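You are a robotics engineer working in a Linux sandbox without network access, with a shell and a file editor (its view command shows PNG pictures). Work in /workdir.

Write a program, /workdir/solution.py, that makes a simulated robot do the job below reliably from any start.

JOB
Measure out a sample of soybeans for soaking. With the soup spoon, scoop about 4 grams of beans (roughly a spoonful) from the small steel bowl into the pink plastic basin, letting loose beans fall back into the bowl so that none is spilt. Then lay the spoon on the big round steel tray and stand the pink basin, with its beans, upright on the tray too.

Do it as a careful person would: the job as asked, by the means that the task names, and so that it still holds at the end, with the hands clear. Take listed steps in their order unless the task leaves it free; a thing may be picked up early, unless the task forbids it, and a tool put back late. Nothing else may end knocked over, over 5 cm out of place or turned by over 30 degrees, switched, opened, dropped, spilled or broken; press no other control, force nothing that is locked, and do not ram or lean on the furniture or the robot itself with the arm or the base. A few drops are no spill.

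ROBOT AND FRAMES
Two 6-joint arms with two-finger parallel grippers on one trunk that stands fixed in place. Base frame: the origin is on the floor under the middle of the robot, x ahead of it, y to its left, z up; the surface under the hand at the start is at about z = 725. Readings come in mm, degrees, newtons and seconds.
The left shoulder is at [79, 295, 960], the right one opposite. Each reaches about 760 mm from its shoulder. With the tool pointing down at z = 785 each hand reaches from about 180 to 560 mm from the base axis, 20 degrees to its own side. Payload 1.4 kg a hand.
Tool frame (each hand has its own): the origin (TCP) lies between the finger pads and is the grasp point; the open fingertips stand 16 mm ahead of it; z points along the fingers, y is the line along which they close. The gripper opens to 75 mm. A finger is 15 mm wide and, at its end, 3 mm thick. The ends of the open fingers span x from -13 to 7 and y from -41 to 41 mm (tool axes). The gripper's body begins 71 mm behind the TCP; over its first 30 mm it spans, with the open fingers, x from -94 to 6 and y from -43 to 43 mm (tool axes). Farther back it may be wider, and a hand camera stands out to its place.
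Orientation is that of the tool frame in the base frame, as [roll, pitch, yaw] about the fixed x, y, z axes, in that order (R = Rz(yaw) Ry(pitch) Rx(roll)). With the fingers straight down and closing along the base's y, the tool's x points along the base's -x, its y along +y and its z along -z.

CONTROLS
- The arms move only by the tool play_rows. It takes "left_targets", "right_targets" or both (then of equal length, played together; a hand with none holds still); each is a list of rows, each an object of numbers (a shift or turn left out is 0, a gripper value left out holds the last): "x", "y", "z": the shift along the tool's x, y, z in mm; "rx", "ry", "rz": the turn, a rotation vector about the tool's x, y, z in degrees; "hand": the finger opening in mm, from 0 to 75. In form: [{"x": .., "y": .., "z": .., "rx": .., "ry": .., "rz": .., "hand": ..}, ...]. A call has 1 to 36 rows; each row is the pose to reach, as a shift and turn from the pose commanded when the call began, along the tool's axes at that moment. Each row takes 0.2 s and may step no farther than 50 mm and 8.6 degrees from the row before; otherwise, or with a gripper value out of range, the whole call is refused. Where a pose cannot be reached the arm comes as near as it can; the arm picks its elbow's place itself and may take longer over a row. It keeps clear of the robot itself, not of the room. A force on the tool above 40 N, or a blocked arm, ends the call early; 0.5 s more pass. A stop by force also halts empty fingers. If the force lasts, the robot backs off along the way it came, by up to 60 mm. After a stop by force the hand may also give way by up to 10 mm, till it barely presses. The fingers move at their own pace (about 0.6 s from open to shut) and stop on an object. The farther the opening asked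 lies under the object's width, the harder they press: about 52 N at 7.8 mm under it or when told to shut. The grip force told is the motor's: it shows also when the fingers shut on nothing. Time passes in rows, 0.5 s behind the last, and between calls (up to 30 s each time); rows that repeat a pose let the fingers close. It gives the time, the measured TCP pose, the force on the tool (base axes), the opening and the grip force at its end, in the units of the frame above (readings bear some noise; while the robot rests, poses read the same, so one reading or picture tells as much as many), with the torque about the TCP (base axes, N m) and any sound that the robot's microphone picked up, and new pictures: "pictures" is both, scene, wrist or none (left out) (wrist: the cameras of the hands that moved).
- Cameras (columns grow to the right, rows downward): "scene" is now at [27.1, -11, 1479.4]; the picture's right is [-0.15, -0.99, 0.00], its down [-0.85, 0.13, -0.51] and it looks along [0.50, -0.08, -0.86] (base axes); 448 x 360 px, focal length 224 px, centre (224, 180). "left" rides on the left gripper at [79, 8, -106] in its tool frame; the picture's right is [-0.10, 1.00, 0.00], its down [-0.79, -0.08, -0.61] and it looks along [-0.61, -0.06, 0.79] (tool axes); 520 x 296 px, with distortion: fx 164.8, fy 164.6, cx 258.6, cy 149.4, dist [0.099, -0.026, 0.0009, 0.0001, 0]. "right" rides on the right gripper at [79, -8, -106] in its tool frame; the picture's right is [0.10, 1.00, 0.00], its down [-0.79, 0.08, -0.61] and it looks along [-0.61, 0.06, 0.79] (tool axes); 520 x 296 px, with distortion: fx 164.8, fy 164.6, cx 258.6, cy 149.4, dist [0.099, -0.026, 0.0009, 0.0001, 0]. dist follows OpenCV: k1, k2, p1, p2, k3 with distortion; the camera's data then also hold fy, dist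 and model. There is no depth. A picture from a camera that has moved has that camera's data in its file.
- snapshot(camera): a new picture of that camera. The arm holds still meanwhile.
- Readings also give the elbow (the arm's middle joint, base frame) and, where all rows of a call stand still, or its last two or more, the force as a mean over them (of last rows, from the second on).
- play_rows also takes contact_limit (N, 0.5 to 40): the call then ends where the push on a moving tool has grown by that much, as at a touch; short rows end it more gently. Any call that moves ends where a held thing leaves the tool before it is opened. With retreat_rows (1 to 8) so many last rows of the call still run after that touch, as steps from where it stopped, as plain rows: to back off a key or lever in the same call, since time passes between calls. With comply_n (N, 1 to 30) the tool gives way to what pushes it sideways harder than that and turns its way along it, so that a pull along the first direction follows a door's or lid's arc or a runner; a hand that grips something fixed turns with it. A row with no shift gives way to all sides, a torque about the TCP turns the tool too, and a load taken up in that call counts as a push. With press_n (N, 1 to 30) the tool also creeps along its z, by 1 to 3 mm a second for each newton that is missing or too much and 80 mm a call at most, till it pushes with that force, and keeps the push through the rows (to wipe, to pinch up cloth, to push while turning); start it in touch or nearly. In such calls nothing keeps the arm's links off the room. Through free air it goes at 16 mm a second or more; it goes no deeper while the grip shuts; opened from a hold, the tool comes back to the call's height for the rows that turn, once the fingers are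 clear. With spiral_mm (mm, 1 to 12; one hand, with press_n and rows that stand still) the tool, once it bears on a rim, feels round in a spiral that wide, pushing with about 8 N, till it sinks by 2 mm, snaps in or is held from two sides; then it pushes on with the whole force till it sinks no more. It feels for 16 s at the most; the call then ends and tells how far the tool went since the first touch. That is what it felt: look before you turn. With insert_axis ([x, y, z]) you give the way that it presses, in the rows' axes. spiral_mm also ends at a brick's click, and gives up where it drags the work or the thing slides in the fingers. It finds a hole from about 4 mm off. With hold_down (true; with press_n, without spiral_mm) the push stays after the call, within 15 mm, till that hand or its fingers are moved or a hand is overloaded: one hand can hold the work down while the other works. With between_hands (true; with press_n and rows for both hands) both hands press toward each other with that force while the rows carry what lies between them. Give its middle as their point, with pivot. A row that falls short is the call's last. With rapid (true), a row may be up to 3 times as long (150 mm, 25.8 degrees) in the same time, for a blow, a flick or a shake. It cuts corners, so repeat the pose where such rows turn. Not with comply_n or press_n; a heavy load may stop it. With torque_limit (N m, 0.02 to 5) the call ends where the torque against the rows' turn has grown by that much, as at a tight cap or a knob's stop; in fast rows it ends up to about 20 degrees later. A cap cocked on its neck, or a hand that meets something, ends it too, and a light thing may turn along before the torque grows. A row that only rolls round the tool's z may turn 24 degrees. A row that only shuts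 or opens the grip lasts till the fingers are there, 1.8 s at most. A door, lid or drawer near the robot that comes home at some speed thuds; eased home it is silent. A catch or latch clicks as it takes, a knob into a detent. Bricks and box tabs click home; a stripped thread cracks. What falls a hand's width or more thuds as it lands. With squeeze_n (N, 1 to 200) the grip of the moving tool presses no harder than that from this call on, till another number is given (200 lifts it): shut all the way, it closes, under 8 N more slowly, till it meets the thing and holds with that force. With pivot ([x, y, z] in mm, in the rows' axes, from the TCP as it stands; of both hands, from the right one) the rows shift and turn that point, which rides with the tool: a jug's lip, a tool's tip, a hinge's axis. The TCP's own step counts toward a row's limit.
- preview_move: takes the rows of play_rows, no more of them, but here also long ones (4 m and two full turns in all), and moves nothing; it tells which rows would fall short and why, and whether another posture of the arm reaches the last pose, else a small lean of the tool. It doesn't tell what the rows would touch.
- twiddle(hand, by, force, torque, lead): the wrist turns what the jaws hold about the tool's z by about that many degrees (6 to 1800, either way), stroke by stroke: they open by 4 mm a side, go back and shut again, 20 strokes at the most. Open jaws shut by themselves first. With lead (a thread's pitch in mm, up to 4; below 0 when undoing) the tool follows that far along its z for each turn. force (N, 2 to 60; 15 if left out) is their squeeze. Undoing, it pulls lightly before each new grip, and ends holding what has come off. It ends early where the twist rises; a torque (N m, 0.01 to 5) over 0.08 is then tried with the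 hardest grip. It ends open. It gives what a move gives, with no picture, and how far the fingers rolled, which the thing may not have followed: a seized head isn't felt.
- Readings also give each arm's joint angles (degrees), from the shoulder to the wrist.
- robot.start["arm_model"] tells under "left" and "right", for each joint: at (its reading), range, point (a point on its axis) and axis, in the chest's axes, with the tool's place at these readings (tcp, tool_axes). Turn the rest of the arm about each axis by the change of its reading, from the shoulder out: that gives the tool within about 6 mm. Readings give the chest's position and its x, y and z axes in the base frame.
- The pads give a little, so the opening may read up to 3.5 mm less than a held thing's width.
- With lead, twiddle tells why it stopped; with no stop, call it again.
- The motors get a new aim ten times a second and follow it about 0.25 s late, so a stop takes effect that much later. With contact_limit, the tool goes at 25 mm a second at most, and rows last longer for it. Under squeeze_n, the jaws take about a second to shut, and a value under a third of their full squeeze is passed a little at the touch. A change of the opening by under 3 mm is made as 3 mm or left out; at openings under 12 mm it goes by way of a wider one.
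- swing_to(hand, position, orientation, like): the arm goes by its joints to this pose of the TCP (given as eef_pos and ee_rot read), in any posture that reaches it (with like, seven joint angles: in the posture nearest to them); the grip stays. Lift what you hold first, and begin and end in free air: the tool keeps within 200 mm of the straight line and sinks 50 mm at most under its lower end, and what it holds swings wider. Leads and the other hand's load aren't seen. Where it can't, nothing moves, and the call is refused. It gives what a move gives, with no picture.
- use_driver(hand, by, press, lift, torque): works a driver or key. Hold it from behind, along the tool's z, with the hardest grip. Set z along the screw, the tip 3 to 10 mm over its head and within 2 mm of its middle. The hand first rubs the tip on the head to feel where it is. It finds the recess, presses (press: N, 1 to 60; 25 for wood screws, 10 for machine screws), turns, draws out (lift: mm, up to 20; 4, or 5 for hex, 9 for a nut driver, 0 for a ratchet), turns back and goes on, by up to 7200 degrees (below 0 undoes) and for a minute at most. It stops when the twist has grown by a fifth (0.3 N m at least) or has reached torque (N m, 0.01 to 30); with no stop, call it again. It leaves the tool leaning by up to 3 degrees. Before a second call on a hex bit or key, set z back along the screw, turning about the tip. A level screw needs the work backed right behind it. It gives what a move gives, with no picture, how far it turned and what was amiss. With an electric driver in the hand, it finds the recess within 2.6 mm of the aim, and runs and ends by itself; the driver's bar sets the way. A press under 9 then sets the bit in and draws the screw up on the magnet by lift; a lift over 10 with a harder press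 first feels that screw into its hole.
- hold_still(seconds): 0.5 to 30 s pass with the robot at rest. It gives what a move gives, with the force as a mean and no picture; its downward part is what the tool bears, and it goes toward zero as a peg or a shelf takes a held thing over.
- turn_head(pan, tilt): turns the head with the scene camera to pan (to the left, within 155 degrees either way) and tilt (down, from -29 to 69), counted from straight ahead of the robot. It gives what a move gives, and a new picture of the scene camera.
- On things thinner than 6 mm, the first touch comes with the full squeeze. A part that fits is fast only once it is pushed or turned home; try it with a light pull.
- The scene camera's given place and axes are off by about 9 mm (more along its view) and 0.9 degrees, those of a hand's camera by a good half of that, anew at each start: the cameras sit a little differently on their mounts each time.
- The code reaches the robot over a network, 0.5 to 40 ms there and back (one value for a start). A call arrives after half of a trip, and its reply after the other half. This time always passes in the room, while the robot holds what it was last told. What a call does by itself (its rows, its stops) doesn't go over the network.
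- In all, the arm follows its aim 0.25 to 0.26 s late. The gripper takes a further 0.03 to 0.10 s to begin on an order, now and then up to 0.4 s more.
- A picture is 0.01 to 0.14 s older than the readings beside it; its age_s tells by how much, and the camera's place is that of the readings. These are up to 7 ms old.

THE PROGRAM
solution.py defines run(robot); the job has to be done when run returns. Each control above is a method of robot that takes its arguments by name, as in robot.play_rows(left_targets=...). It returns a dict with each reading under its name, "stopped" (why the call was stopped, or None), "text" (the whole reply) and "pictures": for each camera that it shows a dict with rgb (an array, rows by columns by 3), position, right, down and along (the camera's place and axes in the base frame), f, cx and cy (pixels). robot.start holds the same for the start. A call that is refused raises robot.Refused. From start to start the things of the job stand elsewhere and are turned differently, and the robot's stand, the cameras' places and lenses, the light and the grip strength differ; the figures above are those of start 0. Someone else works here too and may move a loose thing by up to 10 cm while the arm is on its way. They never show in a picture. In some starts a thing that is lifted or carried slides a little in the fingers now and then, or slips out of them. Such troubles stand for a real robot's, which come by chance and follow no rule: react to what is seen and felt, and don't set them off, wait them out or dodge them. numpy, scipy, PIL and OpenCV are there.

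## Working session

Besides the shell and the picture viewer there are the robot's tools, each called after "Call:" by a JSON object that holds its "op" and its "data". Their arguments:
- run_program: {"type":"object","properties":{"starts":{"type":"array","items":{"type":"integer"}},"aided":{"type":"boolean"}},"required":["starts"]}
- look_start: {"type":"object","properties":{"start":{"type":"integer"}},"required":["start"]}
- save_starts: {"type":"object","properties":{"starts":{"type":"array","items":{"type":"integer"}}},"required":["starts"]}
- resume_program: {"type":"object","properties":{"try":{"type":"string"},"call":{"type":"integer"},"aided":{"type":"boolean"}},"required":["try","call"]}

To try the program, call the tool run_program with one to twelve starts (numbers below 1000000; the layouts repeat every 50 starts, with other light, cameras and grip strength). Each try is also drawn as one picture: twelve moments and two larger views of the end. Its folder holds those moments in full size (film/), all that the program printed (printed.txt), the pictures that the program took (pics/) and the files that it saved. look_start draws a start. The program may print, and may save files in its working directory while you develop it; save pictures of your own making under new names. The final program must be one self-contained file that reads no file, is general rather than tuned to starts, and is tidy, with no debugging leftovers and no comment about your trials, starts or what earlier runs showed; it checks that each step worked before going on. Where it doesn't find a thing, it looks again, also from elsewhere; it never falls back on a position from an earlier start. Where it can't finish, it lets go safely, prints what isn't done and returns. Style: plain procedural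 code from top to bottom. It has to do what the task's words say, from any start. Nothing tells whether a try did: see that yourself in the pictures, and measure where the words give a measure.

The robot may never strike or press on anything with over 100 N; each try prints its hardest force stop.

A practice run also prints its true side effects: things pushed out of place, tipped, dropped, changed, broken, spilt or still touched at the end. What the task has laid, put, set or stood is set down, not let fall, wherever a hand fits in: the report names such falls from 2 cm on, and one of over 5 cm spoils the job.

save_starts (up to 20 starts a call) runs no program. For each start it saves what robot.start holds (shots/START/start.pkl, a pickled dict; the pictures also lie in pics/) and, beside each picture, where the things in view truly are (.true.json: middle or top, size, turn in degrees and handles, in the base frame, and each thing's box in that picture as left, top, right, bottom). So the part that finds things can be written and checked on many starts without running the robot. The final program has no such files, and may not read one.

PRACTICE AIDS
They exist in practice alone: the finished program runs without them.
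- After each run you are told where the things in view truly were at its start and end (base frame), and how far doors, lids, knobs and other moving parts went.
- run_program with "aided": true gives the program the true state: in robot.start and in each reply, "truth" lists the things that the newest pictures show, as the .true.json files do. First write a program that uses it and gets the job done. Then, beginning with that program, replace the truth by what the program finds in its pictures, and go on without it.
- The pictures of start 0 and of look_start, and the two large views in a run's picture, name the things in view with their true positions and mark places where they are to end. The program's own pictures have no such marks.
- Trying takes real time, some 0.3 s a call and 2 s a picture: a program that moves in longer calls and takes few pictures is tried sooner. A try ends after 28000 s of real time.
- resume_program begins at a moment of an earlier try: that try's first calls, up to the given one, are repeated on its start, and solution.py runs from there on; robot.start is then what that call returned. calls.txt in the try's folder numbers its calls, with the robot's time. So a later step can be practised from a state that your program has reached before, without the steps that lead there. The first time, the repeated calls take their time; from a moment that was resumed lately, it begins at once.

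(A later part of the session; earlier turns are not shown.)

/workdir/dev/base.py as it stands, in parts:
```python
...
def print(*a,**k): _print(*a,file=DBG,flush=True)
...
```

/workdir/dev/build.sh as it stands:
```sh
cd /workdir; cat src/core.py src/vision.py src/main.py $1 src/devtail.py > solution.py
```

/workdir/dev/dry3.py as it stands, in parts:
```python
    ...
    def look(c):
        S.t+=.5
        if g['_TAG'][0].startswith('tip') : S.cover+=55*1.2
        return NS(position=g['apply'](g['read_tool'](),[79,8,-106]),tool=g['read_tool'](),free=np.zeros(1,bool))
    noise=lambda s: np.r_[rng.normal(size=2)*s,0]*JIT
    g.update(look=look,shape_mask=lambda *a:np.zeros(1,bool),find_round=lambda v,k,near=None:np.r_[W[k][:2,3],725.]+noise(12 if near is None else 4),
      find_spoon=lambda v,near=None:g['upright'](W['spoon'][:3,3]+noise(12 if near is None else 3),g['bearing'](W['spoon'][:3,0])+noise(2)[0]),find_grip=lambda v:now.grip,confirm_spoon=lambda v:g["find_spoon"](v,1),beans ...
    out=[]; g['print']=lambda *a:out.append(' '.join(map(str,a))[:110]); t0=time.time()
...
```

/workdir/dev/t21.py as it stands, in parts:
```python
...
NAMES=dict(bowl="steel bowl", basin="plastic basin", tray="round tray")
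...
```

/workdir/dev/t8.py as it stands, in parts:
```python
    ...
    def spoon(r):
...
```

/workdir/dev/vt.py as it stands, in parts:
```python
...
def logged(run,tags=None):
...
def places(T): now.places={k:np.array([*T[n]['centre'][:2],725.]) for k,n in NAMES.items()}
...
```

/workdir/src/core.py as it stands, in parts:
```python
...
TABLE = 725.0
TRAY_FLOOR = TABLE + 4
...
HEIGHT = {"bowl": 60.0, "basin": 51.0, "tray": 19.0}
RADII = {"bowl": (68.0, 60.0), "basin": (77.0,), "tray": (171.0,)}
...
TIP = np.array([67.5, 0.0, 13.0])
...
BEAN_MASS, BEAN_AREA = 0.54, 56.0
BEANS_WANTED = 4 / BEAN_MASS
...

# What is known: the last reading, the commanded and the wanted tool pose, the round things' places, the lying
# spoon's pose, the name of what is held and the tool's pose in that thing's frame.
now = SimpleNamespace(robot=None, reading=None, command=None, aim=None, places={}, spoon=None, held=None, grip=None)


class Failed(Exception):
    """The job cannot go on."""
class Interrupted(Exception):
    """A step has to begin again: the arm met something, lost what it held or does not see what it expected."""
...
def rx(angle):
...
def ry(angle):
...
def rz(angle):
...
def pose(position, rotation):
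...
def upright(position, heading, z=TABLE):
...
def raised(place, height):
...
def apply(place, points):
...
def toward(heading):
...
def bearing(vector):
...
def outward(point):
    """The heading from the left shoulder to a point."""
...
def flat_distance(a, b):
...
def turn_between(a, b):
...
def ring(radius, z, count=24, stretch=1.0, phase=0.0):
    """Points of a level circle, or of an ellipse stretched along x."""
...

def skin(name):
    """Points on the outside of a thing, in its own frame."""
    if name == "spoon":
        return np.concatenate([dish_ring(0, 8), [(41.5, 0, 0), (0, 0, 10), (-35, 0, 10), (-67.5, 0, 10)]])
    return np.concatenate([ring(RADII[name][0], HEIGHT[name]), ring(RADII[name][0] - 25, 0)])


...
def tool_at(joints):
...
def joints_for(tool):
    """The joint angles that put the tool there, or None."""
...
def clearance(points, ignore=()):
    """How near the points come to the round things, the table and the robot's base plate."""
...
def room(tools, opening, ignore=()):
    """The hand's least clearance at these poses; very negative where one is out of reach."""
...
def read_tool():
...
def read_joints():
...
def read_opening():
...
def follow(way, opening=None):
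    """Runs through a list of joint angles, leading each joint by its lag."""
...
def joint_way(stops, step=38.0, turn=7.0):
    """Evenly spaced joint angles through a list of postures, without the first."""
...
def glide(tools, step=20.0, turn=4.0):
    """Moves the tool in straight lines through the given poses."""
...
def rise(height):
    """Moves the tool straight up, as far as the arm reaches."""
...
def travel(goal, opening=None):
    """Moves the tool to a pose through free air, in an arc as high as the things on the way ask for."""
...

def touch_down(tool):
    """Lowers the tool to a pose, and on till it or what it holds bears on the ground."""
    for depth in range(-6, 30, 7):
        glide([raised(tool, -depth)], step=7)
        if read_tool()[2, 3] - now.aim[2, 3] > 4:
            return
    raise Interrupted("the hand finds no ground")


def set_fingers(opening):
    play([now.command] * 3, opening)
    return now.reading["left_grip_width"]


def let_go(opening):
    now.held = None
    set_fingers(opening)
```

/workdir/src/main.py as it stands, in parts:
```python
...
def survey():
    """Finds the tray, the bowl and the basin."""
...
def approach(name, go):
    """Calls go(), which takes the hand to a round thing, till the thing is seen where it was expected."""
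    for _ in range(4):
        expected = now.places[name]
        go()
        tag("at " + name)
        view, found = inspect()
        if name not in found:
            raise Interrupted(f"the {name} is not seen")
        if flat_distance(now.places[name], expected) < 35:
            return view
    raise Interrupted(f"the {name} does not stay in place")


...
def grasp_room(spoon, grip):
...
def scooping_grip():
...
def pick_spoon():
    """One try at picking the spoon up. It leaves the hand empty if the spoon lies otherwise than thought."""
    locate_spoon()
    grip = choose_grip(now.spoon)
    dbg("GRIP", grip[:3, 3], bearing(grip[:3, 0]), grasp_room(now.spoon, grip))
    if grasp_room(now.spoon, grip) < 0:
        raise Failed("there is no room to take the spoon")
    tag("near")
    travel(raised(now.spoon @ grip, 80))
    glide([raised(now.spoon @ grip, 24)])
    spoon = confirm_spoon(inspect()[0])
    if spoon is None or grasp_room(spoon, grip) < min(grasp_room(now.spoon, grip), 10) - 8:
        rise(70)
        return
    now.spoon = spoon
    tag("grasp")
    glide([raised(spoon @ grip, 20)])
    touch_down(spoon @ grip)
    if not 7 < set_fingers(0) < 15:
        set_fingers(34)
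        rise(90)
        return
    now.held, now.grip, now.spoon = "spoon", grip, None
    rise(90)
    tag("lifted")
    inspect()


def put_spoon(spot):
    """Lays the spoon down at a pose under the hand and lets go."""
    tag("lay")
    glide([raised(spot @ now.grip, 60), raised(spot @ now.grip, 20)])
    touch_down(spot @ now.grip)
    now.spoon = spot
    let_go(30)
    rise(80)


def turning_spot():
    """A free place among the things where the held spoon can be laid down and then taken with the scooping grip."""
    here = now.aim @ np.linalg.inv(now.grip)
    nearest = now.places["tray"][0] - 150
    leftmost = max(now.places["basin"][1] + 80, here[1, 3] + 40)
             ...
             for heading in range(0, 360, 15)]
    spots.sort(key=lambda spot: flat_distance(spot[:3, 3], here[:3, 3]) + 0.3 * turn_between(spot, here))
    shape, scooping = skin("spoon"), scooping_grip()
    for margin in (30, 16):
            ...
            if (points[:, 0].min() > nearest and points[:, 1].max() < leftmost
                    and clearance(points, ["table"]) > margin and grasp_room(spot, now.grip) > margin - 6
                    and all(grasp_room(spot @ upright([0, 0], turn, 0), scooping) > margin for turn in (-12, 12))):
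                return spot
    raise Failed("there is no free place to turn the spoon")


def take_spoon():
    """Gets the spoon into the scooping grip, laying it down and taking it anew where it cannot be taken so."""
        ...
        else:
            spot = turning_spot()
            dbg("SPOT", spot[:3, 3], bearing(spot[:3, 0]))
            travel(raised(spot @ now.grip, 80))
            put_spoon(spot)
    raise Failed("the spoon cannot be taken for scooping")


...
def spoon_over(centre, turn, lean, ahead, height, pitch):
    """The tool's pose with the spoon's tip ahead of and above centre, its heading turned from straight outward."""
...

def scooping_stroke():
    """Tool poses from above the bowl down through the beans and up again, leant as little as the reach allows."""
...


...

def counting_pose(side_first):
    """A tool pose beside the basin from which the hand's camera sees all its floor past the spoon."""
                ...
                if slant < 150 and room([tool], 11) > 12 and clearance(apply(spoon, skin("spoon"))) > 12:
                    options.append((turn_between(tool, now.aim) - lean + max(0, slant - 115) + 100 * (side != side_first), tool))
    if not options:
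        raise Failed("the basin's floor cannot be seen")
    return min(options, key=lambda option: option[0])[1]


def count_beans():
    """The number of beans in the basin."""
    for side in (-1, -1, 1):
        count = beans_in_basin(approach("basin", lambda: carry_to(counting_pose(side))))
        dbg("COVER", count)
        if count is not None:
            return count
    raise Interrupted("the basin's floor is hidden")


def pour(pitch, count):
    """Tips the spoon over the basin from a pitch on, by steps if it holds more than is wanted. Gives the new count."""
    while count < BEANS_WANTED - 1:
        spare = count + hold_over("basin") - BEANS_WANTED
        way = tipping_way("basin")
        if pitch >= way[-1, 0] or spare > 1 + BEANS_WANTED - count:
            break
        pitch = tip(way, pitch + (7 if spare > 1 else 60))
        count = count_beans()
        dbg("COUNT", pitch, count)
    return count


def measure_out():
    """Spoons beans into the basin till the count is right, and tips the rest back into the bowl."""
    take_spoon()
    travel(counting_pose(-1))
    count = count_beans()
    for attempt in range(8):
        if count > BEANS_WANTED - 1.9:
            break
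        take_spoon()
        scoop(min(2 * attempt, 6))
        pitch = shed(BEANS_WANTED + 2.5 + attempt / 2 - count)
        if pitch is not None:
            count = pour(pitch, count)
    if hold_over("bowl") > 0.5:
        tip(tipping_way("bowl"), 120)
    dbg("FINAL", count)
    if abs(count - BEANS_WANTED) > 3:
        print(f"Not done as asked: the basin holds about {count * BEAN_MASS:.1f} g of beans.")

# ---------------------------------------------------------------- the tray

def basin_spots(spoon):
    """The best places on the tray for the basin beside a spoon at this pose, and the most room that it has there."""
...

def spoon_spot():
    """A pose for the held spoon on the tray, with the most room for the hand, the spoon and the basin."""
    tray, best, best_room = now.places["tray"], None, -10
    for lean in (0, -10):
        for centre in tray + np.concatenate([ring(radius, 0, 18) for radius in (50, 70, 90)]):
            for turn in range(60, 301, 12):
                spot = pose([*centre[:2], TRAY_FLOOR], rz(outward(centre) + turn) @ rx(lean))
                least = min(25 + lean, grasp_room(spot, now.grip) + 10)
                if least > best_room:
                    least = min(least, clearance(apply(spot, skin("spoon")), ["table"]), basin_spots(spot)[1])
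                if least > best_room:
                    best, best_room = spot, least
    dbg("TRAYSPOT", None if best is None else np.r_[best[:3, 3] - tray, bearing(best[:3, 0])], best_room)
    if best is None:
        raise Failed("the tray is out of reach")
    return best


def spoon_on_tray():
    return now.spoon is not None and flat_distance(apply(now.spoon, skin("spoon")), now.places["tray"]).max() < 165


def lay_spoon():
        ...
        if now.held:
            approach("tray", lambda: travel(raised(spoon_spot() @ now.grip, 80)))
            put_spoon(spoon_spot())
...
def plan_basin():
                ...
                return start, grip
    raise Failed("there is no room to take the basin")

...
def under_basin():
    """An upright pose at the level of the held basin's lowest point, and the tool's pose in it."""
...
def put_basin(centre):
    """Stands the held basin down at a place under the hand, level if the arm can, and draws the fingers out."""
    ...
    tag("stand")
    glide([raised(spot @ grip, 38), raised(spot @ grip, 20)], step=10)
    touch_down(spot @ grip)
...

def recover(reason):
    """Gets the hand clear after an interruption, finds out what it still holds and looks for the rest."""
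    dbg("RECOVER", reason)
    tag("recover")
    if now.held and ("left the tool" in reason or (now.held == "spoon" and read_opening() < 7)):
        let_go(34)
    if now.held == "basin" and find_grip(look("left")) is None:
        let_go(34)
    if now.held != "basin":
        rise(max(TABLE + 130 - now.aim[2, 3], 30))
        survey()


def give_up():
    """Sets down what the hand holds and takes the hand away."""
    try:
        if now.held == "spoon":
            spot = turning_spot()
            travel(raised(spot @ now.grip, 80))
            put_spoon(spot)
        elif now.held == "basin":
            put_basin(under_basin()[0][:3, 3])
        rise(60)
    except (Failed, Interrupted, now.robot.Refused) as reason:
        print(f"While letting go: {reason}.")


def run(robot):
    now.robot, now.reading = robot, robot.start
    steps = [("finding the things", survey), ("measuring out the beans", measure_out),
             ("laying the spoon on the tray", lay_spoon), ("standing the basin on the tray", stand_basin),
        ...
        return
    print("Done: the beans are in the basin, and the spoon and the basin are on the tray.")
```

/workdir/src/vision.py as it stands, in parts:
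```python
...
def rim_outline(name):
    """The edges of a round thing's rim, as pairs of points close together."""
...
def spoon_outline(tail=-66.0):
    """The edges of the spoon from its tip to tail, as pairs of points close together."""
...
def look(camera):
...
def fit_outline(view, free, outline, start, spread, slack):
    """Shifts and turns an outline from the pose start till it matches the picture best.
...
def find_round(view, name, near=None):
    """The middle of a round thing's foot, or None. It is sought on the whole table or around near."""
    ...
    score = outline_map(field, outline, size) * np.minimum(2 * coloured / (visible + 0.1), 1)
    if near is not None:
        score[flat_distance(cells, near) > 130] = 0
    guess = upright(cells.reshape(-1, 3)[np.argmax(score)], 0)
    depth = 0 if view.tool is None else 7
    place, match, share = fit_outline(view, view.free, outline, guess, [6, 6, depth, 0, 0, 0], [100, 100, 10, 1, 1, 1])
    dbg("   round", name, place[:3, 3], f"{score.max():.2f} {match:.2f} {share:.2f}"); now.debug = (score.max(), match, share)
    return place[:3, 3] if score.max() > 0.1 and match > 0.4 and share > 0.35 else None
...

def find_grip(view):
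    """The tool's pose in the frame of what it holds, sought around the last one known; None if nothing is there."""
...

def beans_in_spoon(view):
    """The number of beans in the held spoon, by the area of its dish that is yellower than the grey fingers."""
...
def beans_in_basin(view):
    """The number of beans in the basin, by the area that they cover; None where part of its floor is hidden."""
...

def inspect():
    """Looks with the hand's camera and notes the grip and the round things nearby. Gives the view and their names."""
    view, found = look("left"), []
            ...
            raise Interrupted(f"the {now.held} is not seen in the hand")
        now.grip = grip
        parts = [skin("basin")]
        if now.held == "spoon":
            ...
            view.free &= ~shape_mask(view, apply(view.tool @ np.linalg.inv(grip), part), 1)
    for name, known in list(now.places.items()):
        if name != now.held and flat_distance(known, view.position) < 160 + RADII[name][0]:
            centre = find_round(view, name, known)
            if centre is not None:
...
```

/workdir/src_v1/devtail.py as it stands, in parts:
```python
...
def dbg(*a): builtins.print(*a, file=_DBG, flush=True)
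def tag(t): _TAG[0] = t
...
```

View /workdir/dev/m0.png

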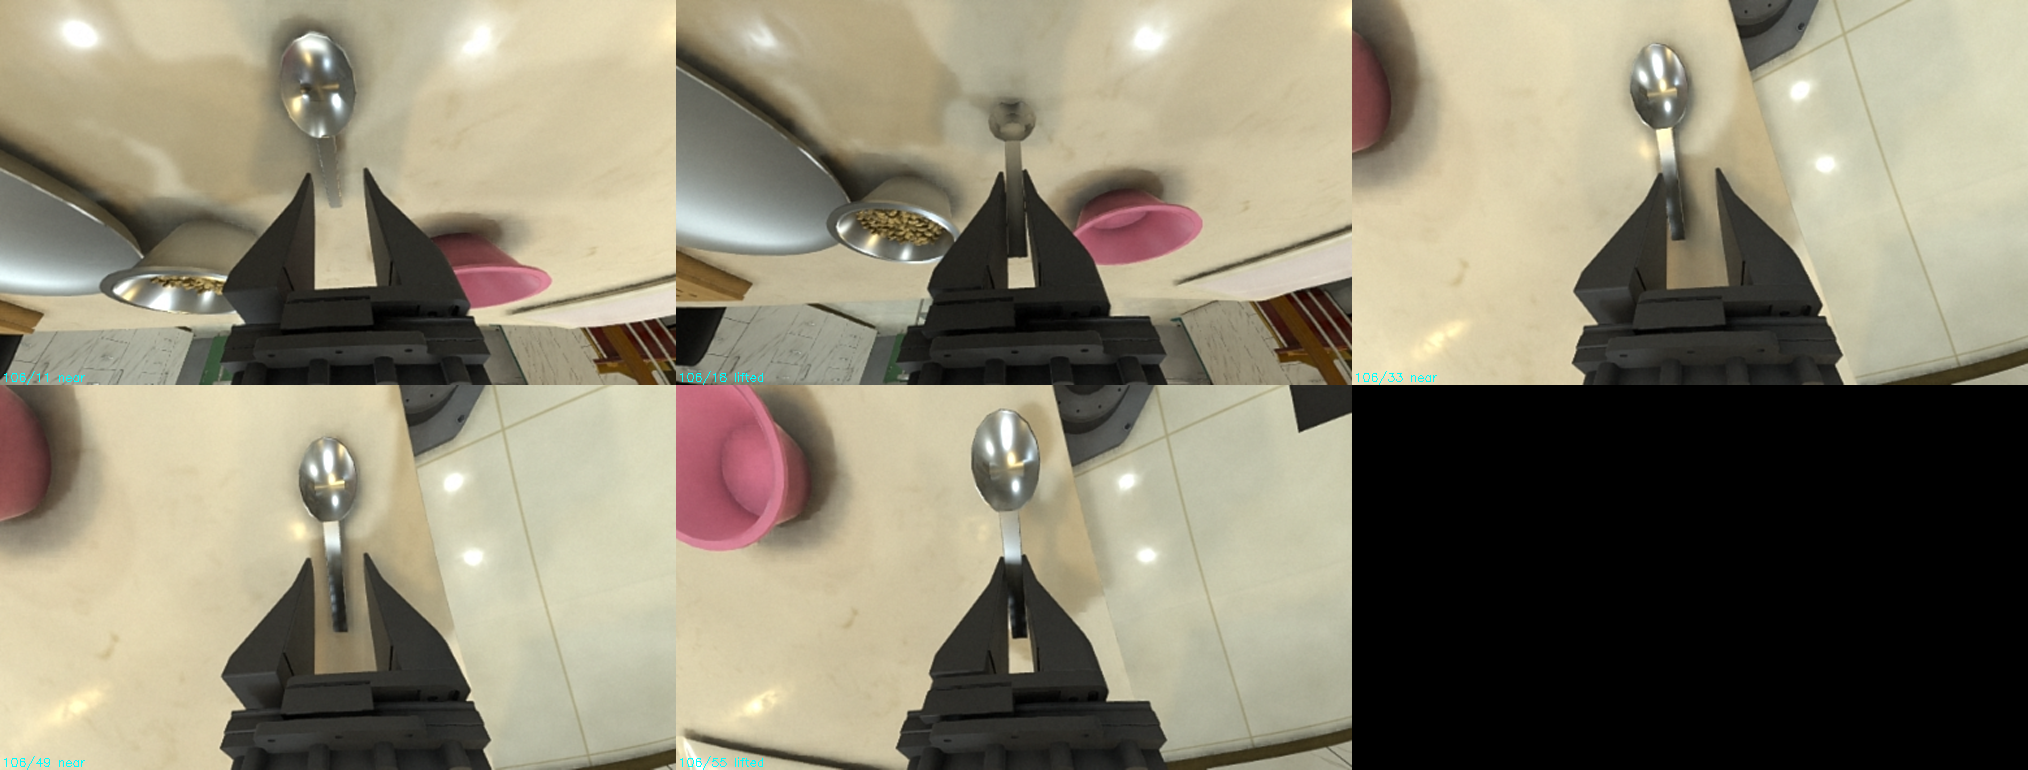

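```bash
cd /workdir; rm -rf src_v2; cp -r src src_v2; python3 - <<'E'
import re
def sub(path, old, new, count=1):
    s=open(path).read(); assert s.count(old)>=1, old; 
    if count==1: assert s.count(old)==1, ('multi',old)
    open(path,'w').write(s.replace(old,new))
def cut(path, a, b, new):
    s=open(path).read(); i=s.index(a); j=s.index(b,i); open(path,'w').write(s[:i]+new+s[j:])
C,V,M='src/core.py','src/vision.py','src/main.py'

sub(C,'''# What is known: the last reading, the commanded and the wanted tool pose, the round things' places, the lying
# spoon's pose, the name of what is held and the tool's pose in that thing's frame.
now = SimpleNamespace(robot=None, reading=None, command=None, aim=None, places={}, spoon=None, held=None, grip=None)
''','''# What is known: the last reading, the commanded and the wanted tool pose, the round things' places, the lying
# spoon's pose, the name of what is held, the tool's pose in that thing's frame, whether the spoon has loose beans
# in it and how many beans the basin holds.
now = SimpleNamespace(robot=None, reading=None, command=None, aim=None, places={}, spoon=None, held=None, grip=None,
                      loaded=False, count=0)
''')
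sub(C,'''def skin(name):''','''def swung(grip, angle):
    """The grip after the spoon has swung dish down between the fingers by an angle."""
    hinge = np.array([grip[0, 3], 0, 12])
    return pose(hinge - ry(-angle) @ hinge, ry(-angle)) @ grip


def skin(name):''')
cut(C,'def touch_down','def set_fingers','''def touch_down(tool):
    """Lowers the tool to a pose, and on till it or what it holds bears on the ground."""
    glide([raised(tool, 20)], step=10)
    trailing = np.clip(read_tool()[2, 3] - now.aim[2, 3], 0, 4)
    for depth in range(-6, 30, 7):
        glide([raised(tool, -depth)], step=4)
        if read_tool()[2, 3] - now.aim[2, 3] > trailing + 4:
            return
    raise Interrupted("the hand finds no ground")


''')
sub(C,'''    now.held = None
    set_fingers(opening)''','''    now.held, now.loaded = None, False
    set_fingers(opening)''')

sub(V,'''    if near is not None:
        score[flat_distance(cells, near) > 130] = 0
    guess = upright(cells.reshape(-1, 3)[np.argmax(score)], 0)
    depth = 0 if view.tool is None else 7
    place, match, share = fit_outline(view, view.free, outline, guess, [6, 6, depth, 0, 0, 0], [100, 100, 10, 1, 1, 1])
''','''    guesses, depth = [], 0 if view.tool is None else 7
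    if near is not None:
        score[flat_distance(cells, near) > 130] = 0
        guesses.append(upright(near, 0, (TABLE + near[2]) / 2))
    guesses.append(upright(cells.reshape(-1, 3)[np.argmax(score)], 0))
    fits = [fit_outline(view, view.free, outline, guess, [8, 8, depth, 0, 0, 0], [100, 100, 10, 1, 1, 1])
            for guess in guesses]
    place, match, share = max(fits, key=lambda fit: fit[1])
''')
cut(V,'def find_grip','def beans_in_spoon','''def fit_grip(view, grip):
    """The tool's pose in the frame of what it holds, fitted from a guess, and how well that matches the picture."""
    hinge = pose(grip[:3, 3], np.eye(3))
    if now.held == "spoon":
        hinge[1:3, 3] = 0, 12
        outline, spread, slack = spoon_outline(hinge[0, 3]), [7, 2, 2, 0, 5, 1.5], [15, 5, 3, 1, 10, 2]
    else:
        outline, spread, slack = rim_outline("basin"), [3, 3, 4, 4, 4, 3], [5, 5, 6, 8, 6, 5]
    start = view.tool @ np.linalg.inv(grip) @ hinge
    place, match, share = fit_outline(view, view.free, outline - hinge[:3, 3], start, spread, slack)
    dbg("   grip", (np.linalg.inv(start) @ place)[:3, 3], Rotation.from_matrix(start[:3, :3].T @ place[:3, :3]).as_rotvec(degrees=True), f"{match:.2f} {share:.2f}"); now.debug = (match, share)
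    return hinge @ np.linalg.inv(place) @ view.tool, match if share > 0.35 else 0


def find_grip(view):
    """The tool's pose in the frame of what it holds, which may have slid or swung; None if nothing is there."""
    if now.held == "spoon" and now.grip[0, 0] < -0.9:
        # Held the other way round, the spoon lies behind the fingers, and only their opening tells of it.
        return now.grip if read_opening() > 6 else None
    fits = [fit_grip(view, now.grip)]
    if now.held == "spoon" and fits[0][1] < 0.45:
        fits += [fit_grip(view, swung(now.grip, angle)) for angle in (-15, 15, 30, 45, 60, 75)]
    grip, match = max(fits, key=lambda fit: fit[1])
    return grip if match > 0.33 else None


''')
sub(V,'''        now.grip = grip
        parts''','''        now.grip, change = grip, turn_between(grip, now.grip)
        if now.held == "spoon" and change > 22:
            raise Interrupted("the spoon has swung in the fingers")
        parts''')
sub(V,'flat_distance(known, view.position) < 160 + RADII[name][0]:','flat_distance(known, view.position) < 235:')

sub(M,'''    tag("grasp")
    glide([raised(spoon @ grip, 20)])
''','''    tag("grasp")
''')
sub(M,'raise Failed("there is no room to take the spoon")','raise Interrupted("there is no room to take the spoon")')
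cut(M,'def put_spoon','def turning_spot','''def laying_grip():
    """The grip on the held spoon, less the part of a swing that the ground undoes as the spoon is laid down."""
    tilt = bearing([-now.grip[2, 2], now.grip[0, 2]])
    return swung(now.grip, min(tilt + 20, 0))


def put_spoon(spot):
    """Lays the spoon down at a pose and lets go."""
    tag("lay")
    travel(raised(spot @ laying_grip(), 80))
    touch_down(spot @ laying_grip())
    now.spoon = spot
    let_go(30)
    rise(80)


''')
sub(M,'''    shape, scooping = skin("spoon"), scooping_grip()''','''    shape, laying, scooping = skin("spoon"), laying_grip(), scooping_grip()''')
sub(M,'grasp_room(spot, now.grip) > margin - 6','grasp_room(spot, laying) > margin - 6')
sub(M,'raise Failed("there is no free place to turn the spoon")','raise Interrupted("there is no free place to turn the spoon")')
sub(M,'''            spot = turning_spot()
            dbg("SPOT", spot[:3, 3], bearing(spot[:3, 0]))
            travel(raised(spot @ now.grip, 80))
            put_spoon(spot)
''','''            put_spoon(turning_spot())
            dbg("SPOT", now.spoon[:3, 3], bearing(now.spoon[:3, 0]))
''')
cut(M,'def scooping_stroke','def counting_pose','''def scooping_stroke(depth):
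    """Tool poses from above the bowl through the beans at a depth and up again, leant as little as the reach allows."""
    stroke = [(35, 85, 15), (-22, 56, 55), (-10, 38 - depth, 55), (16, 36 - depth, 46), (29, 40 - depth, 33),
              (31, 57 - depth, 25), (24, 66, 22)]
    centre = now.places["bowl"]
    for lean in range(0, -45, -5):
        for turn in range(64, 150, 3):
            if all(room([spoon_over(centre + shift * toward(outward(centre)), turn + spare, lean, *step)
                         for step in stroke], 11, ["bowl"]) > 10 for shift, spare in ((10, -3), (10, 3), (-10, -3))):
                dbg("STROKE", turn, lean, depth)
                return [spoon_over(centre, turn, lean, *step) for step in stroke]
    raise Interrupted("the bowl is out of reach")


def tipping_way(name):
    """The smoothest way from above the bowl or the basin to tip the spoon over its middle, as steeply as the arm can.

    Gives rows of pitch, turn, lean and the six joint angles.
    """
    routes, costs = [[]], np.zeros(1)
    for pitch in range(20, 121, 10):
        ahead = np.interp(pitch, (20, 55), (30, 0))
        height = HEIGHT[name] + np.interp(pitch, (20, 55, 90, 120), (32, -2, -2, 10))
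        longer = []
        for turn in range(60, 181, 5):
            for lean in range(0, -45, -10):
                tool = spoon_over(now.places[name], turn, lean, ahead, height, pitch)
                if room([tool], 11) > 9:
                    row = np.array([pitch, turn, lean, *joints_for(tool)])
                    steps = np.array([np.sum((route[-1] - row)[3:] ** 2) if route else 3 * lean ** 2 for route in routes])
                    best = np.argmin(costs + steps)
                    if pitch == 20 or steps[best] < 40 ** 2:
                        longer.append((costs[best] + steps[best] + lean ** 2, routes[best] + [row]))
        if not longer:
            break
        costs, routes = np.array([cost for cost, _ in longer]), [route for _, route in longer]
    way = np.array(routes[np.argmin(costs)])
    dbg("WAY", name, way[:, :3].astype(int).tolist() if len(way) else None)
    if len(way) < 8:
        raise Interrupted(f"the spoon cannot be tipped over the {name}")
    return way


def carry_to(tool):
    """Moves the spoon gently, without tipping it."""
    glide([tool], step=16, turn=4)


def hold_over(name):
    """Takes the spoon to above the bowl or the basin and gives the number of beans in it."""
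    load = beans_in_spoon(approach(name, lambda: carry_to(tool_at(tipping_way(name)[0, 3:]))))
    dbg("LOAD", name, f"{load:.1f}")
    return load


def tip(name):
    """Tips the spoon over the bowl or the basin below it, waits for the beans to fall and comes back above the rim."""
    stops = list(tipping_way(name)[:, 3:])
    tag("tip")
    follow(joint_way([read_joints()] + stops, 25, 5.5) + stops[-1:] * 2)
    now.loaded = False
    follow(joint_way(stops[::-1]))
    dbg("TIP", name)


def scoop(depth):
    """Takes a spoonful and leans it over the bowl, farther than on the way to the basin, so loose beans fall back."""
    carrying_lean = tipping_way("basin")[0, 2]
    approach("bowl", lambda: travel(scooping_stroke(depth)[0]))
    stroke = scooping_stroke(depth)
    pitch, turn, lean = tipping_way("bowl")[2, :3]
    tag("scoop")
    now.loaded = True
    glide(stroke[1:2])
    glide(stroke[2:], step=7, turn=3.5)
    for sideways in (min(lean, carrying_lean) - 10, lean):
        tool = spoon_over(now.places["bowl"], turn, sideways, 13, HEIGHT["bowl"] + 13, pitch)
        if room([tool], 11) > 5:
            glide([tool], step=12)
            return


def unload():
    """Tips loose beans in the held spoon back into the bowl."""
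    if now.loaded:
        now.loaded = False
        hold_over("bowl")
        tip("bowl")


''')
sub(M,'''                    options.append((turn_between(tool, now.aim) - lean + max(0, slant - 115) + 100 * (side != side_first), tool))
''','''                    cost = turn_between(tool, now.aim) - lean + max(0, slant - 115) + 100 * (side != side_first)
                    options.append((cost, tool))
''')
sub(M,'''raise Failed("the basin's floor cannot be seen")''','''raise Interrupted("the basin's floor cannot be seen")''')
cut(M,'def count_beans','# ---------------------------------------------------------------- the tray','''def count_beans():
    """Notes the number of beans in the basin and gives the number that are still in the spoon."""
    for side in (-1, -1, 1):
        view = approach("basin", lambda: carry_to(counting_pose(side)))
        count = beans_in_basin(view)
        dbg("COUNT", count, f"{beans_in_spoon(view):.1f}")
        if count is not None:
            now.count = count
            return beans_in_spoon(view)
    raise Interrupted("the basin's floor is hidden")


def measure_out():
    """Spoons beans into the basin till the count is right. A spoonful that would be too much goes back into the bowl.

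    Beans cling to the spoon after a deep scoop, so it takes a few at a time and suits its depth to the last yield.
    """
    take_spoon()
    travel(counting_pose(-1))
    clinging, depth = count_beans(), 0.0
    for attempt in range(16):
        missing = BEANS_WANTED - now.count
        if missing < (0.9 if attempt < 6 else 1.9):
            break
        take_spoon()
        scoop(depth)
        load = hold_over("bowl")
        taken = load - clinging
        depth = np.clip(depth + np.clip(min(missing, 3.5) - taken, -4, 3), -12, 15)
        if taken > 0.6 and load - clinging / 2 < missing + (1.5 if attempt < 9 else 2.2):
            hold_over("basin")
            tip("basin")
            clinging = count_beans()
        elif taken > 0.6:
            tip("bowl")
            clinging = hold_over("bowl")
        else:
            now.loaded, clinging = False, min(load, clinging)
    dbg("FINAL", now.count)


''')
cut(M,'def spoon_spot','def spoon_on_tray','''def spoon_spot():
    """A pose for the held spoon on the tray, with the most room for the hand, the spoon and the basin."""
    tray, grip, best, best_room = now.places["tray"], laying_grip(), None, -10
    for lean in (0, -10, -20):
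        for centre in tray + np.concatenate([ring(radius, 0, 18) for radius in (50, 70, 90)]):
            for turn in range(60, 301, 12):
                spot = pose([*centre[:2], TRAY_FLOOR], rz(outward(centre) + turn) @ rx(lean))
                least = min(25 + 0.6 * lean, grasp_room(spot, grip) + 5)
                if least > best_room:
                    least = min(least, clearance(apply(spot, skin("spoon")), ["table"]), basin_spots(spot)[1])
                if least > best_room:
                    best, best_room = spot, least
    dbg("TRAYSPOT", None if best is None else np.r_[best[:3, 3] - tray, bearing(best[:3, 0])], best_room)
    if best is None:
        raise Interrupted("the tray is out of reach")
    return best


''')
sub(M,'travel(raised(spoon_spot() @ now.grip, 80)))','travel(raised(spoon_spot() @ laying_grip(), 80)))')
sub(M,'raise Failed("there is no room to take the basin")','raise Interrupted("there is no room to take the basin")')
sub(M,'''    glide([raised(spot @ grip, 38), raised(spot @ grip, 20)], step=10)''','''    glide([raised(spot @ grip, 38)], step=10)''')
cut(M,'def recover','def run','''def recover(reason):
    """Gets the hand clear after an interruption, finds out what it still holds and looks for the rest."""
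    dbg("RECOVER", reason)
    tag("recover")
    if now.held and ("left the tool" in reason or (now.held == "spoon" and read_opening() < 7)):
        let_go(34)
    if now.held == "basin" and find_grip(look("left")) is None:
        let_go(34)
    if now.held == "spoon" and "not seen in the hand" in reason:
        now.grip = swung(scooping_grip(), 45)
    if now.held != "basin":
        rise(max(TABLE + 130 - now.aim[2, 3], 30))
        unload()
        survey()


def give_up():
    """Sets down what the hand holds and takes the hand away."""
    try:
        if now.held == "spoon":
            unload()
            put_spoon(turning_spot())
        elif now.held == "basin":
            put_basin(under_basin()[0][:3, 3])
        rise(60)
    except (Interrupted, now.robot.Refused) as reason:
        print(f"While letting go: {reason}.")


''')
sub(M,'''    print("Done: the beans are in the basin, and the spoon and the basin are on the tray.")''','''    verdict = "Done" if abs(now.count - BEANS_WANTED) < 2.1 else "Not done, the amount is off"
    print(f"{verdict}: the basin holds about {now.count * BEAN_MASS:.1f} g and stands on the tray with the spoon.")''')
s=open('dev/dry3.py').read()
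s=s.replace("        if g['_TAG'][0].startswith('tip') : S.cover+=55*1.2\n","")
s=s.replace("beans_in_basin=lambda v:S.cover/55,beans_in_spoon=lambda v:max(0,10.5-S.cover/55))","beans_in_basin=lambda v:S.cover,beans_in_spoon=lambda v:4*now.loaded)\n    tip0=g['tip']\n    def tip(name): tip0(name); S.cover+=4*(name=='basin')\n    g['tip']=tip")
open('dev/dry3.py','w').write(s)
E
cat > dev/sum.sh <<'E'
for d in "$@"; do echo "== $d $(tail -1 $d/printed.txt | cut -c1-70)"; awk '/^STROKE/{s=1; dep=$4} /^LOAD bowl/{printf "b%s ", $3} /^LOAD basin/{printf "B%s ", $3} /^TIP bowl/{printf "dump "} /^COUNT/{printf "[%.1f+%s] ", $2, $3} /^FINAL/{printf "FINAL %.1f ", $2} /^RECOVER/{printf "<%s> ", substr($0,9,60)} /^SPOT/{printf "relay "} /^GRIP/{printf "g "} /^PINCH/{printf "p "} /play_rows scoop/{if(s){printf "|%.0f| ",dep;s=0}} END{print ""}' $d/dbg.txt | cut -c1-900; done
E
sh dev/build.sh; (python3 -W ignore dev/dry3.py even jit > /tmp/e.txt 2>&1 & python3 -W ignore dev/dry3.py odd jit > /tmp/o.txt 2>&1; wait); sort -n /tmp/e.txt /tmp/o.txt | cut -c1-230
```

```text
0 188s cpu4 (8, 'grasp') relay 1 st  67 0 -0.5 ([20, 80, 0], [110, 115, 0]) ([20, 70, 0], [120, 140, 0]) tray  25. pinch  0 1 0 20 h  775.0 [] []
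1 171s cpu5 (18, 'carry') relay 1 st  67 0 -0.5 ([20, 80, 0], [110, 110, 0]) ([20, 80, 0], [110, 115, 0]) tray  25. pinch  0 1 0 20 h  775.0 [] []
2 172s cpu5 (16, 'grasp') relay 1 st  67 0 -0.5 ([20, 80, 0], [110, 115, 0]) ([20, 80, 0], [110, 120, 0]) tray  25. pinch  0 1 0 20 h  775.0 [] []
3 155s cpu4 (22, 'scoop') relay 0 st  73 0 -0.5 ([20, 70, 0], [120, 140, 0]) ([20, 70, 0], [120, 140, 0]) tray  18. pinch  0 1 0 20 h  775.0 [] []
4 166s cpu5 (15, 'carry') relay 1 st  67 0 -0.5 ([20, 80, 0], [110, 115, 0]) ([20, 80, 0], [110, 110, 0]) tray  25. pinch  0 1 0 20 h  775.0 [] []
5 176s cpu5 (14, 'pinch') relay 1 st  67 0 -0.5 ([20, 80, 0], [110, 115, 0]) ([20, 80, 0], [110, 115, 0]) tray  25. pinch  0 1 0 20 h  775.0 [] []
6 175s cpu4 (19, 'scoop') relay 1 st  70 -15 -0.5 ([20, 60, 0], [120, 125, -10]) ([20, 70, 0], [120, 140, 0]) tray  13. pinch  0 1 0 20 h  775.0 [] []
7 170s cpu4 (21, 'scoop') relay 1 st  70 -5 -0.5 ([20, 70, 0], [120, 140, 0]) ([20, 60, -10], [120, 135, 0]) tray  25. pinch  0 1 0 20 h  775.0 [] []
8 182s cpu4 (18, 'grasp') relay 1 st  70 -5 -0.5 ([20, 70, 0], [120, 140, 0]) ([20, 70, 0], [120, 140, 0]) tray  25. pinch  0 1 0 20 h  775.0 [] []
9 146s cpu3 (19, 'stand') relay 0 st  70 -5 -0.5 ([20, 70, 0], [120, 140, 0]) ([20, 70, -20], [120, 135, 0]) tray  13. pinch  -15 -1 0 20 h  775.0 [] []
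10 179s cpu4 (20, 'scoop') relay 1 st  70 -10 -0.5 ([20, 65, 0], [120, 135, 0]) ([20, 65, -10], [120, 135, 0]) tray  13. pinch  0 1 0 20 h  775.0 [] []
11 185s cpu4 (21, 'scoop') relay 1 st  70 -5 -0.5 ([20, 70, 0], [120, 140, 0]) ([20, 85, -10], [120, 135, 0]) tray  19. pinch  0 1 0 20 h  775.0 [] []
12 165s cpu5 (21, 'carry') relay 1 st  67 0 -0.5 ([20, 80, 0], [110, 115, 0]) ([20, 80, 0], [110, 115, 0]) tray  25. pinch  0 1 0 20 h  775.0 [] []
13 173s cpu4 (18, 'grasp') relay 1 st  67 0 -0.5 ([20, 70, 0], [120, 140, 0]) ([20, 70, 0], [120, 140, 0]) tray  25. pinch  0 1 0 20 h  775.0 [] []
14 147s cpu4 (18, 'hover') relay 0 st  67 0 -0.5 ([20, 80, 0], [110, 110, 0]) ([20, 80, 0], [110, 110, 0]) tray  25. pinch  0 1 0 20 h  775.0 [] []
15 180s cpu3 (9, 'carry') relay 1 st  70 -5 -0.5 ([20, 65, 0], [120, 135, 0]) ([20, 65, -20], [120, 135, 0]) tray  19. pinch  0 1 0 20 h  775.0 [] []
16 175s cpu4 (20, 'scoop') relay 1 st  70 -10 -0.5 ([20, 65, 0], [120, 150, 0]) ([20, 70, 0], [120, 140, 0]) tray  19. pinch  0 1 0 20 h  775.0 [] []
17 156s cpu4 (22, 'scoop') relay 0 st  67 0 -0.5 ([20, 75, 0], [120, 130, -10]) ([20, 70, 0], [120, 135, 0]) tray  25. pinch  0 1 0 20 h  775.0 [] []
18 155s cpu4 (22, 'scoop') relay 0 st  79 0 -0.5 ([20, 70, 0], [120, 140, 0]) ([20, 65, 0], [120, 135, 0]) tray  25. pinch  0 1 0 20 h  775.0 [] []
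19 152s cpu3 (19, 'scoop') relay 0 st  70 -15 -0.5 ([20, 60, 0], [120, 140, 0]) ([20, 65, 0], [120, 135, 0]) tray  19. pinch  0 1 0 20 h  775.0 [] []
20 175s cpu5 (22, 'carry') relay 1 st  67 0 -0.5 ([20, 80, 0], [110, 115, 0]) ([20, 80, 0], [110, 115, 0]) tray  25. pinch  0 1 0 20 h  775.0 [] []
21 177s cpu5 (22, 'scoop') relay 1 st  67 0 -0.5 ([20, 80, 0], [110, 115, 0]) ([20, 80, 0], [110, 110, 0]) tray  25. pinch  0 1 0 20 h  775.0 [] []
22 161s cpu4 (22, 'scoop') relay 0 st  67 0 -0.5 ([20, 80, 0], [110, 115, 0]) ([20, 70, -20], [120, 135, 0]) tray  23. pinch  0 1 0 20 h  775.0 [] []
23 170s cpu5 (20, 'stand') relay 1 st  67 0 -0.5 ([20, 80, 0], [110, 115, 0]) ([20, 80, 0], [110, 115, 0]) tray  25. pinch  0 1 0 20 h  775.0 [] []
24 175s cpu4 (21, 'scoop') relay 0 st  70 -5 -0.5 ([20, 70, 0], [120, 140, 0]) ([20, 65, -10], [120, 135, 0]) tray  19. pinch  0 1 0 20 h  775.0 ['RECOVER a pose is out of reach'] []
25 156s cpu7 (14, 'stand') relay 1 st  67 0 -0.5 ([20, 80, 0], [110, 115, 0]) ([20, 75, 0], [110, 120, 0]) tray  25. pinch  -15 -1 0 20 h  775.0 [] []
26 159s cpu4 (21, 'scoop') relay 0 st  67 0 -0.5 ([20, 80, 0], [110, 120, 0]) ([20, 85, -10], [120, 135, 0]) tray  19. pinch  0 1 0 20 h  775.0 ['RECOVER a pose is out of reach'] []
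27 142s cpu5 (21, 'scoop') relay 0 st  67 0 -0.5 ([20, 80, 0], [110, 115, 0]) ([20, 70, 0], [120, 140, 0]) tray  25. pinch  0 1 0 20 h  775.0 [] []
28 169s cpu5 (21, 'scoop') relay 1 st  70 -5 -0.5 ([20, 65, 0], [110, 115, 0]) ([20, 80, 0], [110, 115, 0]) tray  19. pinch  0 1 0 20 h  775.0 [] []
29 182s cpu3 (20, 'scoop') relay 1 st  70 -10 -0.5 ([20, 65, 0], [120, 135, 0]) ([20, 75, -20], [120, 120, -10]) tray  13. pinch  0 1 0 20 h  775.0 [] []
30 174s cpu3 (16, 'carry') relay 1 st  73 -20 -0.5 ([20, 60, -10], [120, 140, 0]) ([20, 60, -10], [120, 135, 0]) tray  13. pinch  0 1 0 20 h  775.0 [] []
31 182s cpu4 (19, 'carry') relay 1 st  67 0 -0.5 ([20, 75, 0], [120, 130, -10]) ([20, 85, -10], [120, 135, 0]) tray  25. pinch  0 1 0 20 h  775.0 [] []
32 176s cpu4 (2, 'grasp') relay 1 st  70 -5 -0.5 ([20, 70, 0], [120, 140, 0]) ([20, 70, -10], [120, 135, 0]) tray  23. pinch  0 1 0 20 h  775.0 [] []
33 185s cpu4 (19, 'scoop') relay 1 st  70 -15 -0.5 ([20, 70, -10], [120, 140, 0]) ([20, 80, 0], [110, 110, 0]) tray  19. pinch  0 1 0 20 h  775.0 [] []
34 176s cpu5 (21, 'pinch') relay 1 st  67 0 -0.5 ([20, 80, 0], [110, 115, 0]) ([20, 80, 0], [110, 115, 0]) tray  25. pinch  0 1 0 20 h  775.0 [] []
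35 185s cpu4 (21, 'scoop') relay 1 st  70 -5 -0.5 ([20, 70, 0], [120, 140, 0]) ([20, 60, -10], [120, 135, 0]) tray  19. pinch  0 1 0 20 h  775.0 [] []
36 150s cpu5 (14, 'scoop') relay 0 st  67 0 -0.5 ([20, 80, 0], [110, 125, 0]) ([20, 85, -10], [120, 135, 0]) tray  25. pinch  0 1 0 20 h  775.0 [] []
37 170s cpu4 (15, 'carry') relay 0 st  70 0 -0.5 ([20, 70, 0], [120, 140, 0]) ([20, 70, -10], [120, 135, 0]) tray  25. pinch  0 1 0 20 h  775.0 [] []
38 174s cpu5 (20, 'carry') relay 1 st  67 0 -0.5 ([20, 80, 0], [110, 110, 0]) ([20, 80, 0], [110, 110, 0]) tray  25. pinch  0 1 0 20 h  775.0 [] []
39 172s cpu5 (17, 'grasp') relay 1 st  67 0 -0.5 ([20, 80, 0], [110, 110, 0]) ([20, 80, 0], [110, 115, 0]) tray  25. pinch  0 1 0 20 h  775.0 [] []
40 149s cpu5 (22, 'scoop') relay 0 st  67 0 -0.5 ([20, 80, 0], [110, 115, 0]) ([20, 70, 0], [120, 140, 0]) tray  25. pinch  0 1 0 20 h  775.0 [] []
41 176s cpu5 (4, 'stand') relay 1 st  67 0 -0.5 ([20, 80, 0], [110, 115, 0]) ([20, 80, 0], [110, 110, 0]) tray  25. pinch  0 1 0 20 h  775.0 [] []
42 170s cpu4 (7, 'grasp') relay 0 st  67 0 -0.5 ([20, 75, 0], [120, 135, 0]) ([20, 70, -10], [120, 135, 0]) tray  25. pinch  0 1 0 20 h  775.0 [] []
43 182s cpu5 (22, 'scoop') relay 1 st  67 0 -0.5 ([20, 80, 0], [110, 115, 0]) ([20, 85, -10], [120, 135, 0]) tray  25. pinch  0 1 0 20 h  775.0 [] []
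44 148s cpu5 (21, 'scoop') relay 0 st  67 0 -0.5 ([20, 80, 0], [110, 115, 0]) ([20, 70, 0], [120, 135, 0]) tray  19. pinch  0 1 0 20 h  775.0 [] []
45 181s cpu5 (22, 'scoop') relay 1 st  67 0 -0.5 ([20, 80, 0], [110, 115, 0]) ([20, 70, 0], [120, 140, 0]) tray  25. pinch  0 1 0 20 h  775.0 [] []
46 178s cpu4 (11, 'lay') relay 1 st  67 0 -0.5 ([20, 80, 0], [110, 115, 0]) ([20, 65, -20], [120, 135, 0]) tray  15. pinch  0 1 0 20 h  775.0 [] []
47 174s cpu5 (19, 'scoop') relay 1 st  70 -15 -0.5 ([20, 65, -10], [120, 145, 0]) ([20, 70, 0], [120, 140, 0]) tray  18. pinch  0 1 0 20 h  775.0 [] []
48 168s cpu5 (21, 'scoop') relay 1 st  70 -5 -0.5 ([20, 85, 0], [110, 110, 0]) ([20, 80, 0], [110, 115, 0]) tray  18. pinch  0 1 0 20 h  775.0 [] []
49 186s cpu5 (22, 'scoop') relay 1 st  67 0 -0.5 ([20, 75, 0], [120, 135, 0]) ([20, 70, 0], [120, 135, 0]) tray  25. pinch  0 1 0 20 h  775.0 [] []
```

```bash
cd /workdir; for n in 24 26; do grep -B7 RECOVER /tmp/dry$n/dbg.txt | cut -c1-140; echo; done; grep -n "grasp\|GRIP" /tmp/dry32/dbg.txt | head; python3 dev/t21.py | tail -0; cat > dev/t23.py <<'E'
exec(open('dev/vt.py').read())
rows=pickle.load(open('/tmp/rows.pkl','rb'))
bad={(r[6],r[7]) for r in rows if r[2]>32 or r[4]<.55}
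for run in sorted({b[0] for b in bad}):
    L=pickle.load(open(run+'/log.pkl','rb'))
    for i,tag,v,T in logged(run):
        if (run,i) in bad:
            for name,known in L[i][1].items():
                if flat_distance(known,v.position)<235 and NAMES[name] in T:
                    c=find_round(v,name,known)
                    e=None if c is None else round(flat_distance(c,np.array(T[NAMES[name]]['centre'])))
                    if e is None or e>22: print(run,i,tag,name,e,np.round(now.debug,2))
E
python3 -W ignore dev/t23.py
```

```text
ROUTE [[638.0, 231.0, 775.0], [385.0, 188.0, 775.0], [372.0, 111.0, 775.0], [341.0, 34.0, 775.0], [438.0, -251.0, 775.0]]
[56] play_rows carry t=135.9 p=[329.1 186.6 807.5] F=[0.5, 0.8, -0.3] w=2
   want [328.4 187.  809. ] off [ 0.7 -0.4 -1.5]
[57] play_rows carry t=138.5 p=[308.6  97.5 807.2] F=[0.5, 0.8, -0.3] w=2
   want [308.2  98.2 809. ] off [ 0.4 -0.7 -1.8]
[58] play_rows carry t=143.1 p=[ 403.2 -201.7  804.7] F=[0.5, 0.8, -0.3] w=2
   want [ 404.8 -201.4  809. ] off [-1.6 -0.3 -4.3]
RECOVER a pose is out of reach

ROUTE [[583.0, 216.0, 775.0], [589.0, 102.0, 775.0], [570.0, -16.0, 775.0], [523.0, -134.0, 775.0], [449.0, -245.0, 775.0]]
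[51] play_rows carry t=122.2 p=[530.7  85.8 805.9] F=[-1.0, 0.8, 0.4] w=2
   want [531.5  88.1 809. ] off [-0.8 -2.3 -3.1]
[52] play_rows carry t=124.8 p=[495.  -58.  805.1] F=[-1.0, 0.8, 0.4] w=2
   want [495.9 -57.1 809. ] off [-0.9 -0.9 -3.9]
[53] play_rows carry t=127.4 p=[ 411.8 -197.5  805.1] F=[-1.0, 0.8, 0.4] w=2
   want [ 414.6 -196.4  809. ] off [-2.8 -1.1 -3.9]
RECOVER a pose is out of reach

9:GRIP [-10.    0.   17.1] 0.0 5.352768010611474
14:[8] play_rows grasp t=10.2 p=[406.2 104.4 768.3] F=[-0.1, -0.3, 0.4] w=34.0
16:[9] play_rows grasp t=11.5 p=[396.7 111.1 742.3] F=[-0.1, -0.3, 0.4] w=34.0
18:[10] play_rows grasp t=12.4 p=[395.6 110.  742.2] F=[-0.1, -0.3, 0.4] w=34.0
20:[11] play_rows grasp t=13.3 p=[396.5 111.2 742.2] F=[-0.1, -0.3, 0.4] w=34.0
22:[12] play_rows grasp t=14.4 p=[396.5 111.2 742.2] F=[-0.1, -0.3, 0.4] w=11
23:[13] play_rows grasp t=15.9 p=[403.  106.1 830.3] F=[-0.1, -0.3, 0.4] w=11
41:GRIP [-25.    0.   18.9] 0.0 50.29973876315444
46:[24] play_rows grasp t=31.5 p=[365.1 131.2 766.6] F=[-0.1, -0.3, 0.4] w=34.0
48:[25] play_rows grasp t=32.8 p=[364.5 126.8 747. ] F=[-0.1, -0.3, 0.4] w=34.0
runs/027_start101 44 at bowl basin None [0.  0.4 0.2]
runs/027_start109 37 at bowl basin None [0.  0.3 0.8]
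runs/027_start109 42 at bowl basin None [0.  0.4 0.8]
runs/027_start109 57 at bowl basin None [0.  0.3 0.8]
runs/027_start109 82 at bowl basin None [0.  0.4 0.6]
runs/027_start109 87 at bowl basin None [0.  0.3 0.7]
runs/027_start109 141 at basin bowl None [0.  0.2 0.5]
runs/027_start109 165 hover bowl None [0.2 0.6 0.2]
runs/027_start114 23 at bowl basin None [0.  0.4 0.2]
runs/027_start114 99 stood bowl None [0.  0.2 0.4]
runs/027_start115 49 at bowl tray 23 [0.4 0.7 0.6]
runs/027_start125 110 stood bowl None [0.  0.1 0.5]
runs/027_start129 50 at bowl basin None [0.  0.1 0.6]
runs/027_start148 62 at bowl tray 53 [0.4 0.5 0.7]
runs/027_start148 62 at bowl basin None [0.2 0.7 0.2]
runs/027_start148 76 at bowl tray 31 [0.3 0.5 0.5]
runs/027_start148 81 at bowl tray 34 [0.3 0.5 0.5]
runs/027_start148 86 at bowl tray 34 [0.3 0.5 0.5]
runs/028_start109 78 at bowl basin None [0.  0.4 0.8]
runs/028_start109 91 at bowl basin None [0.  0.5 0.6]
runs/028_start109 135 at bowl basin None [0.  0.3 0.7]
runs/028_start109 148 at bowl basin None [0.  0.5 0.6]
runs/028_start114 34 at bowl basin None [0.  0.3 0.2]
runs/028_start114 47 at bowl basin None [0.  0.3 0.2]
runs/028_start114 61 at bowl basin None [0.  0.3 0.2]
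runs/028_start114 75 at bowl basin None [0.  0.3 0.2]
runs/028_start114 101 at bowl basin None [0.  0.3 0.2]
runs/028_start114 114 at bowl basin None [0.  0.1 0.4]
runs/028_start114 127 at bowl basin None [0.  0.3 0.2]
runs/028_start133 47 lifted basin None [0.2 0.7 0.3]Exception ignored on flushing sys.stdout:
BrokenPipeError: [Errno 32] Broken pipe
```

```bash
cd /workdir; python3 - <<'E'
def sub(path, old, new):
    s=open(path).read(); assert s.count(old)==1, old
    open(path,'w').write(s.replace(old,new))
V,M='src/vision.py','src/main.py'
sub(V,'''def inspect():
    """Looks with the hand's camera and notes the grip and the round things nearby. Gives the view and their names."""''','''def inspect(names=("tray", "bowl", "basin")):
    """Looks with the hand's camera and notes the grip and the named things nearby. Gives the view and those found."""''')
sub(V,'''    for name, known in list(now.places.items()):
        if name != now.held and flat_distance(known, view.position) < 235:
            centre = find_round(view, name, known)''','''    for name in names:
        if name != now.held and flat_distance(now.places[name], view.position) < 235:
            centre = find_round(view, name, now.places[name])''')
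sub(M,'view, found = inspect()','view, found = inspect([name])')
E
sh dev/build.sh; python3 -W ignore dev/dry3.py 6 29 30 36 jit | cut -c1-200
```

```text
6 175s cpu5 (20, 'scoop') relay 1 st  70 -10 -0.5 ([20, 65, 0], [120, 135, 0]) ([20, 70, 0], [120, 135, 0]) tray  13. pinch  0 1 0 20 h  775.0 [] []
29 185s cpu4 (20, 'scoop') relay 1 st  73 -10 -0.5 ([20, 65, 0], [120, 135, 0]) ([20, 60, -10], [120, 130, 0]) tray  13. pinch  0 1 0 20 h  775.0 [] []
30 173s cpu4 (17, 'scoop') relay 1 st  73 -20 -0.5 ([20, 60, -10], [120, 140, 0]) ([20, 60, -10], [120, 135, 0]) tray  13. pinch  0 1 0 20 h  775.0 [] []
36 153s cpu5 (14, 'scoop') relay 0 st  67 0 -0.5 ([20, 80, 0], [110, 125, 0]) ([20, 65, 0], [120, 135, 0]) tray  25. pinch  0 1 0 20 h  775.0 [] []
```

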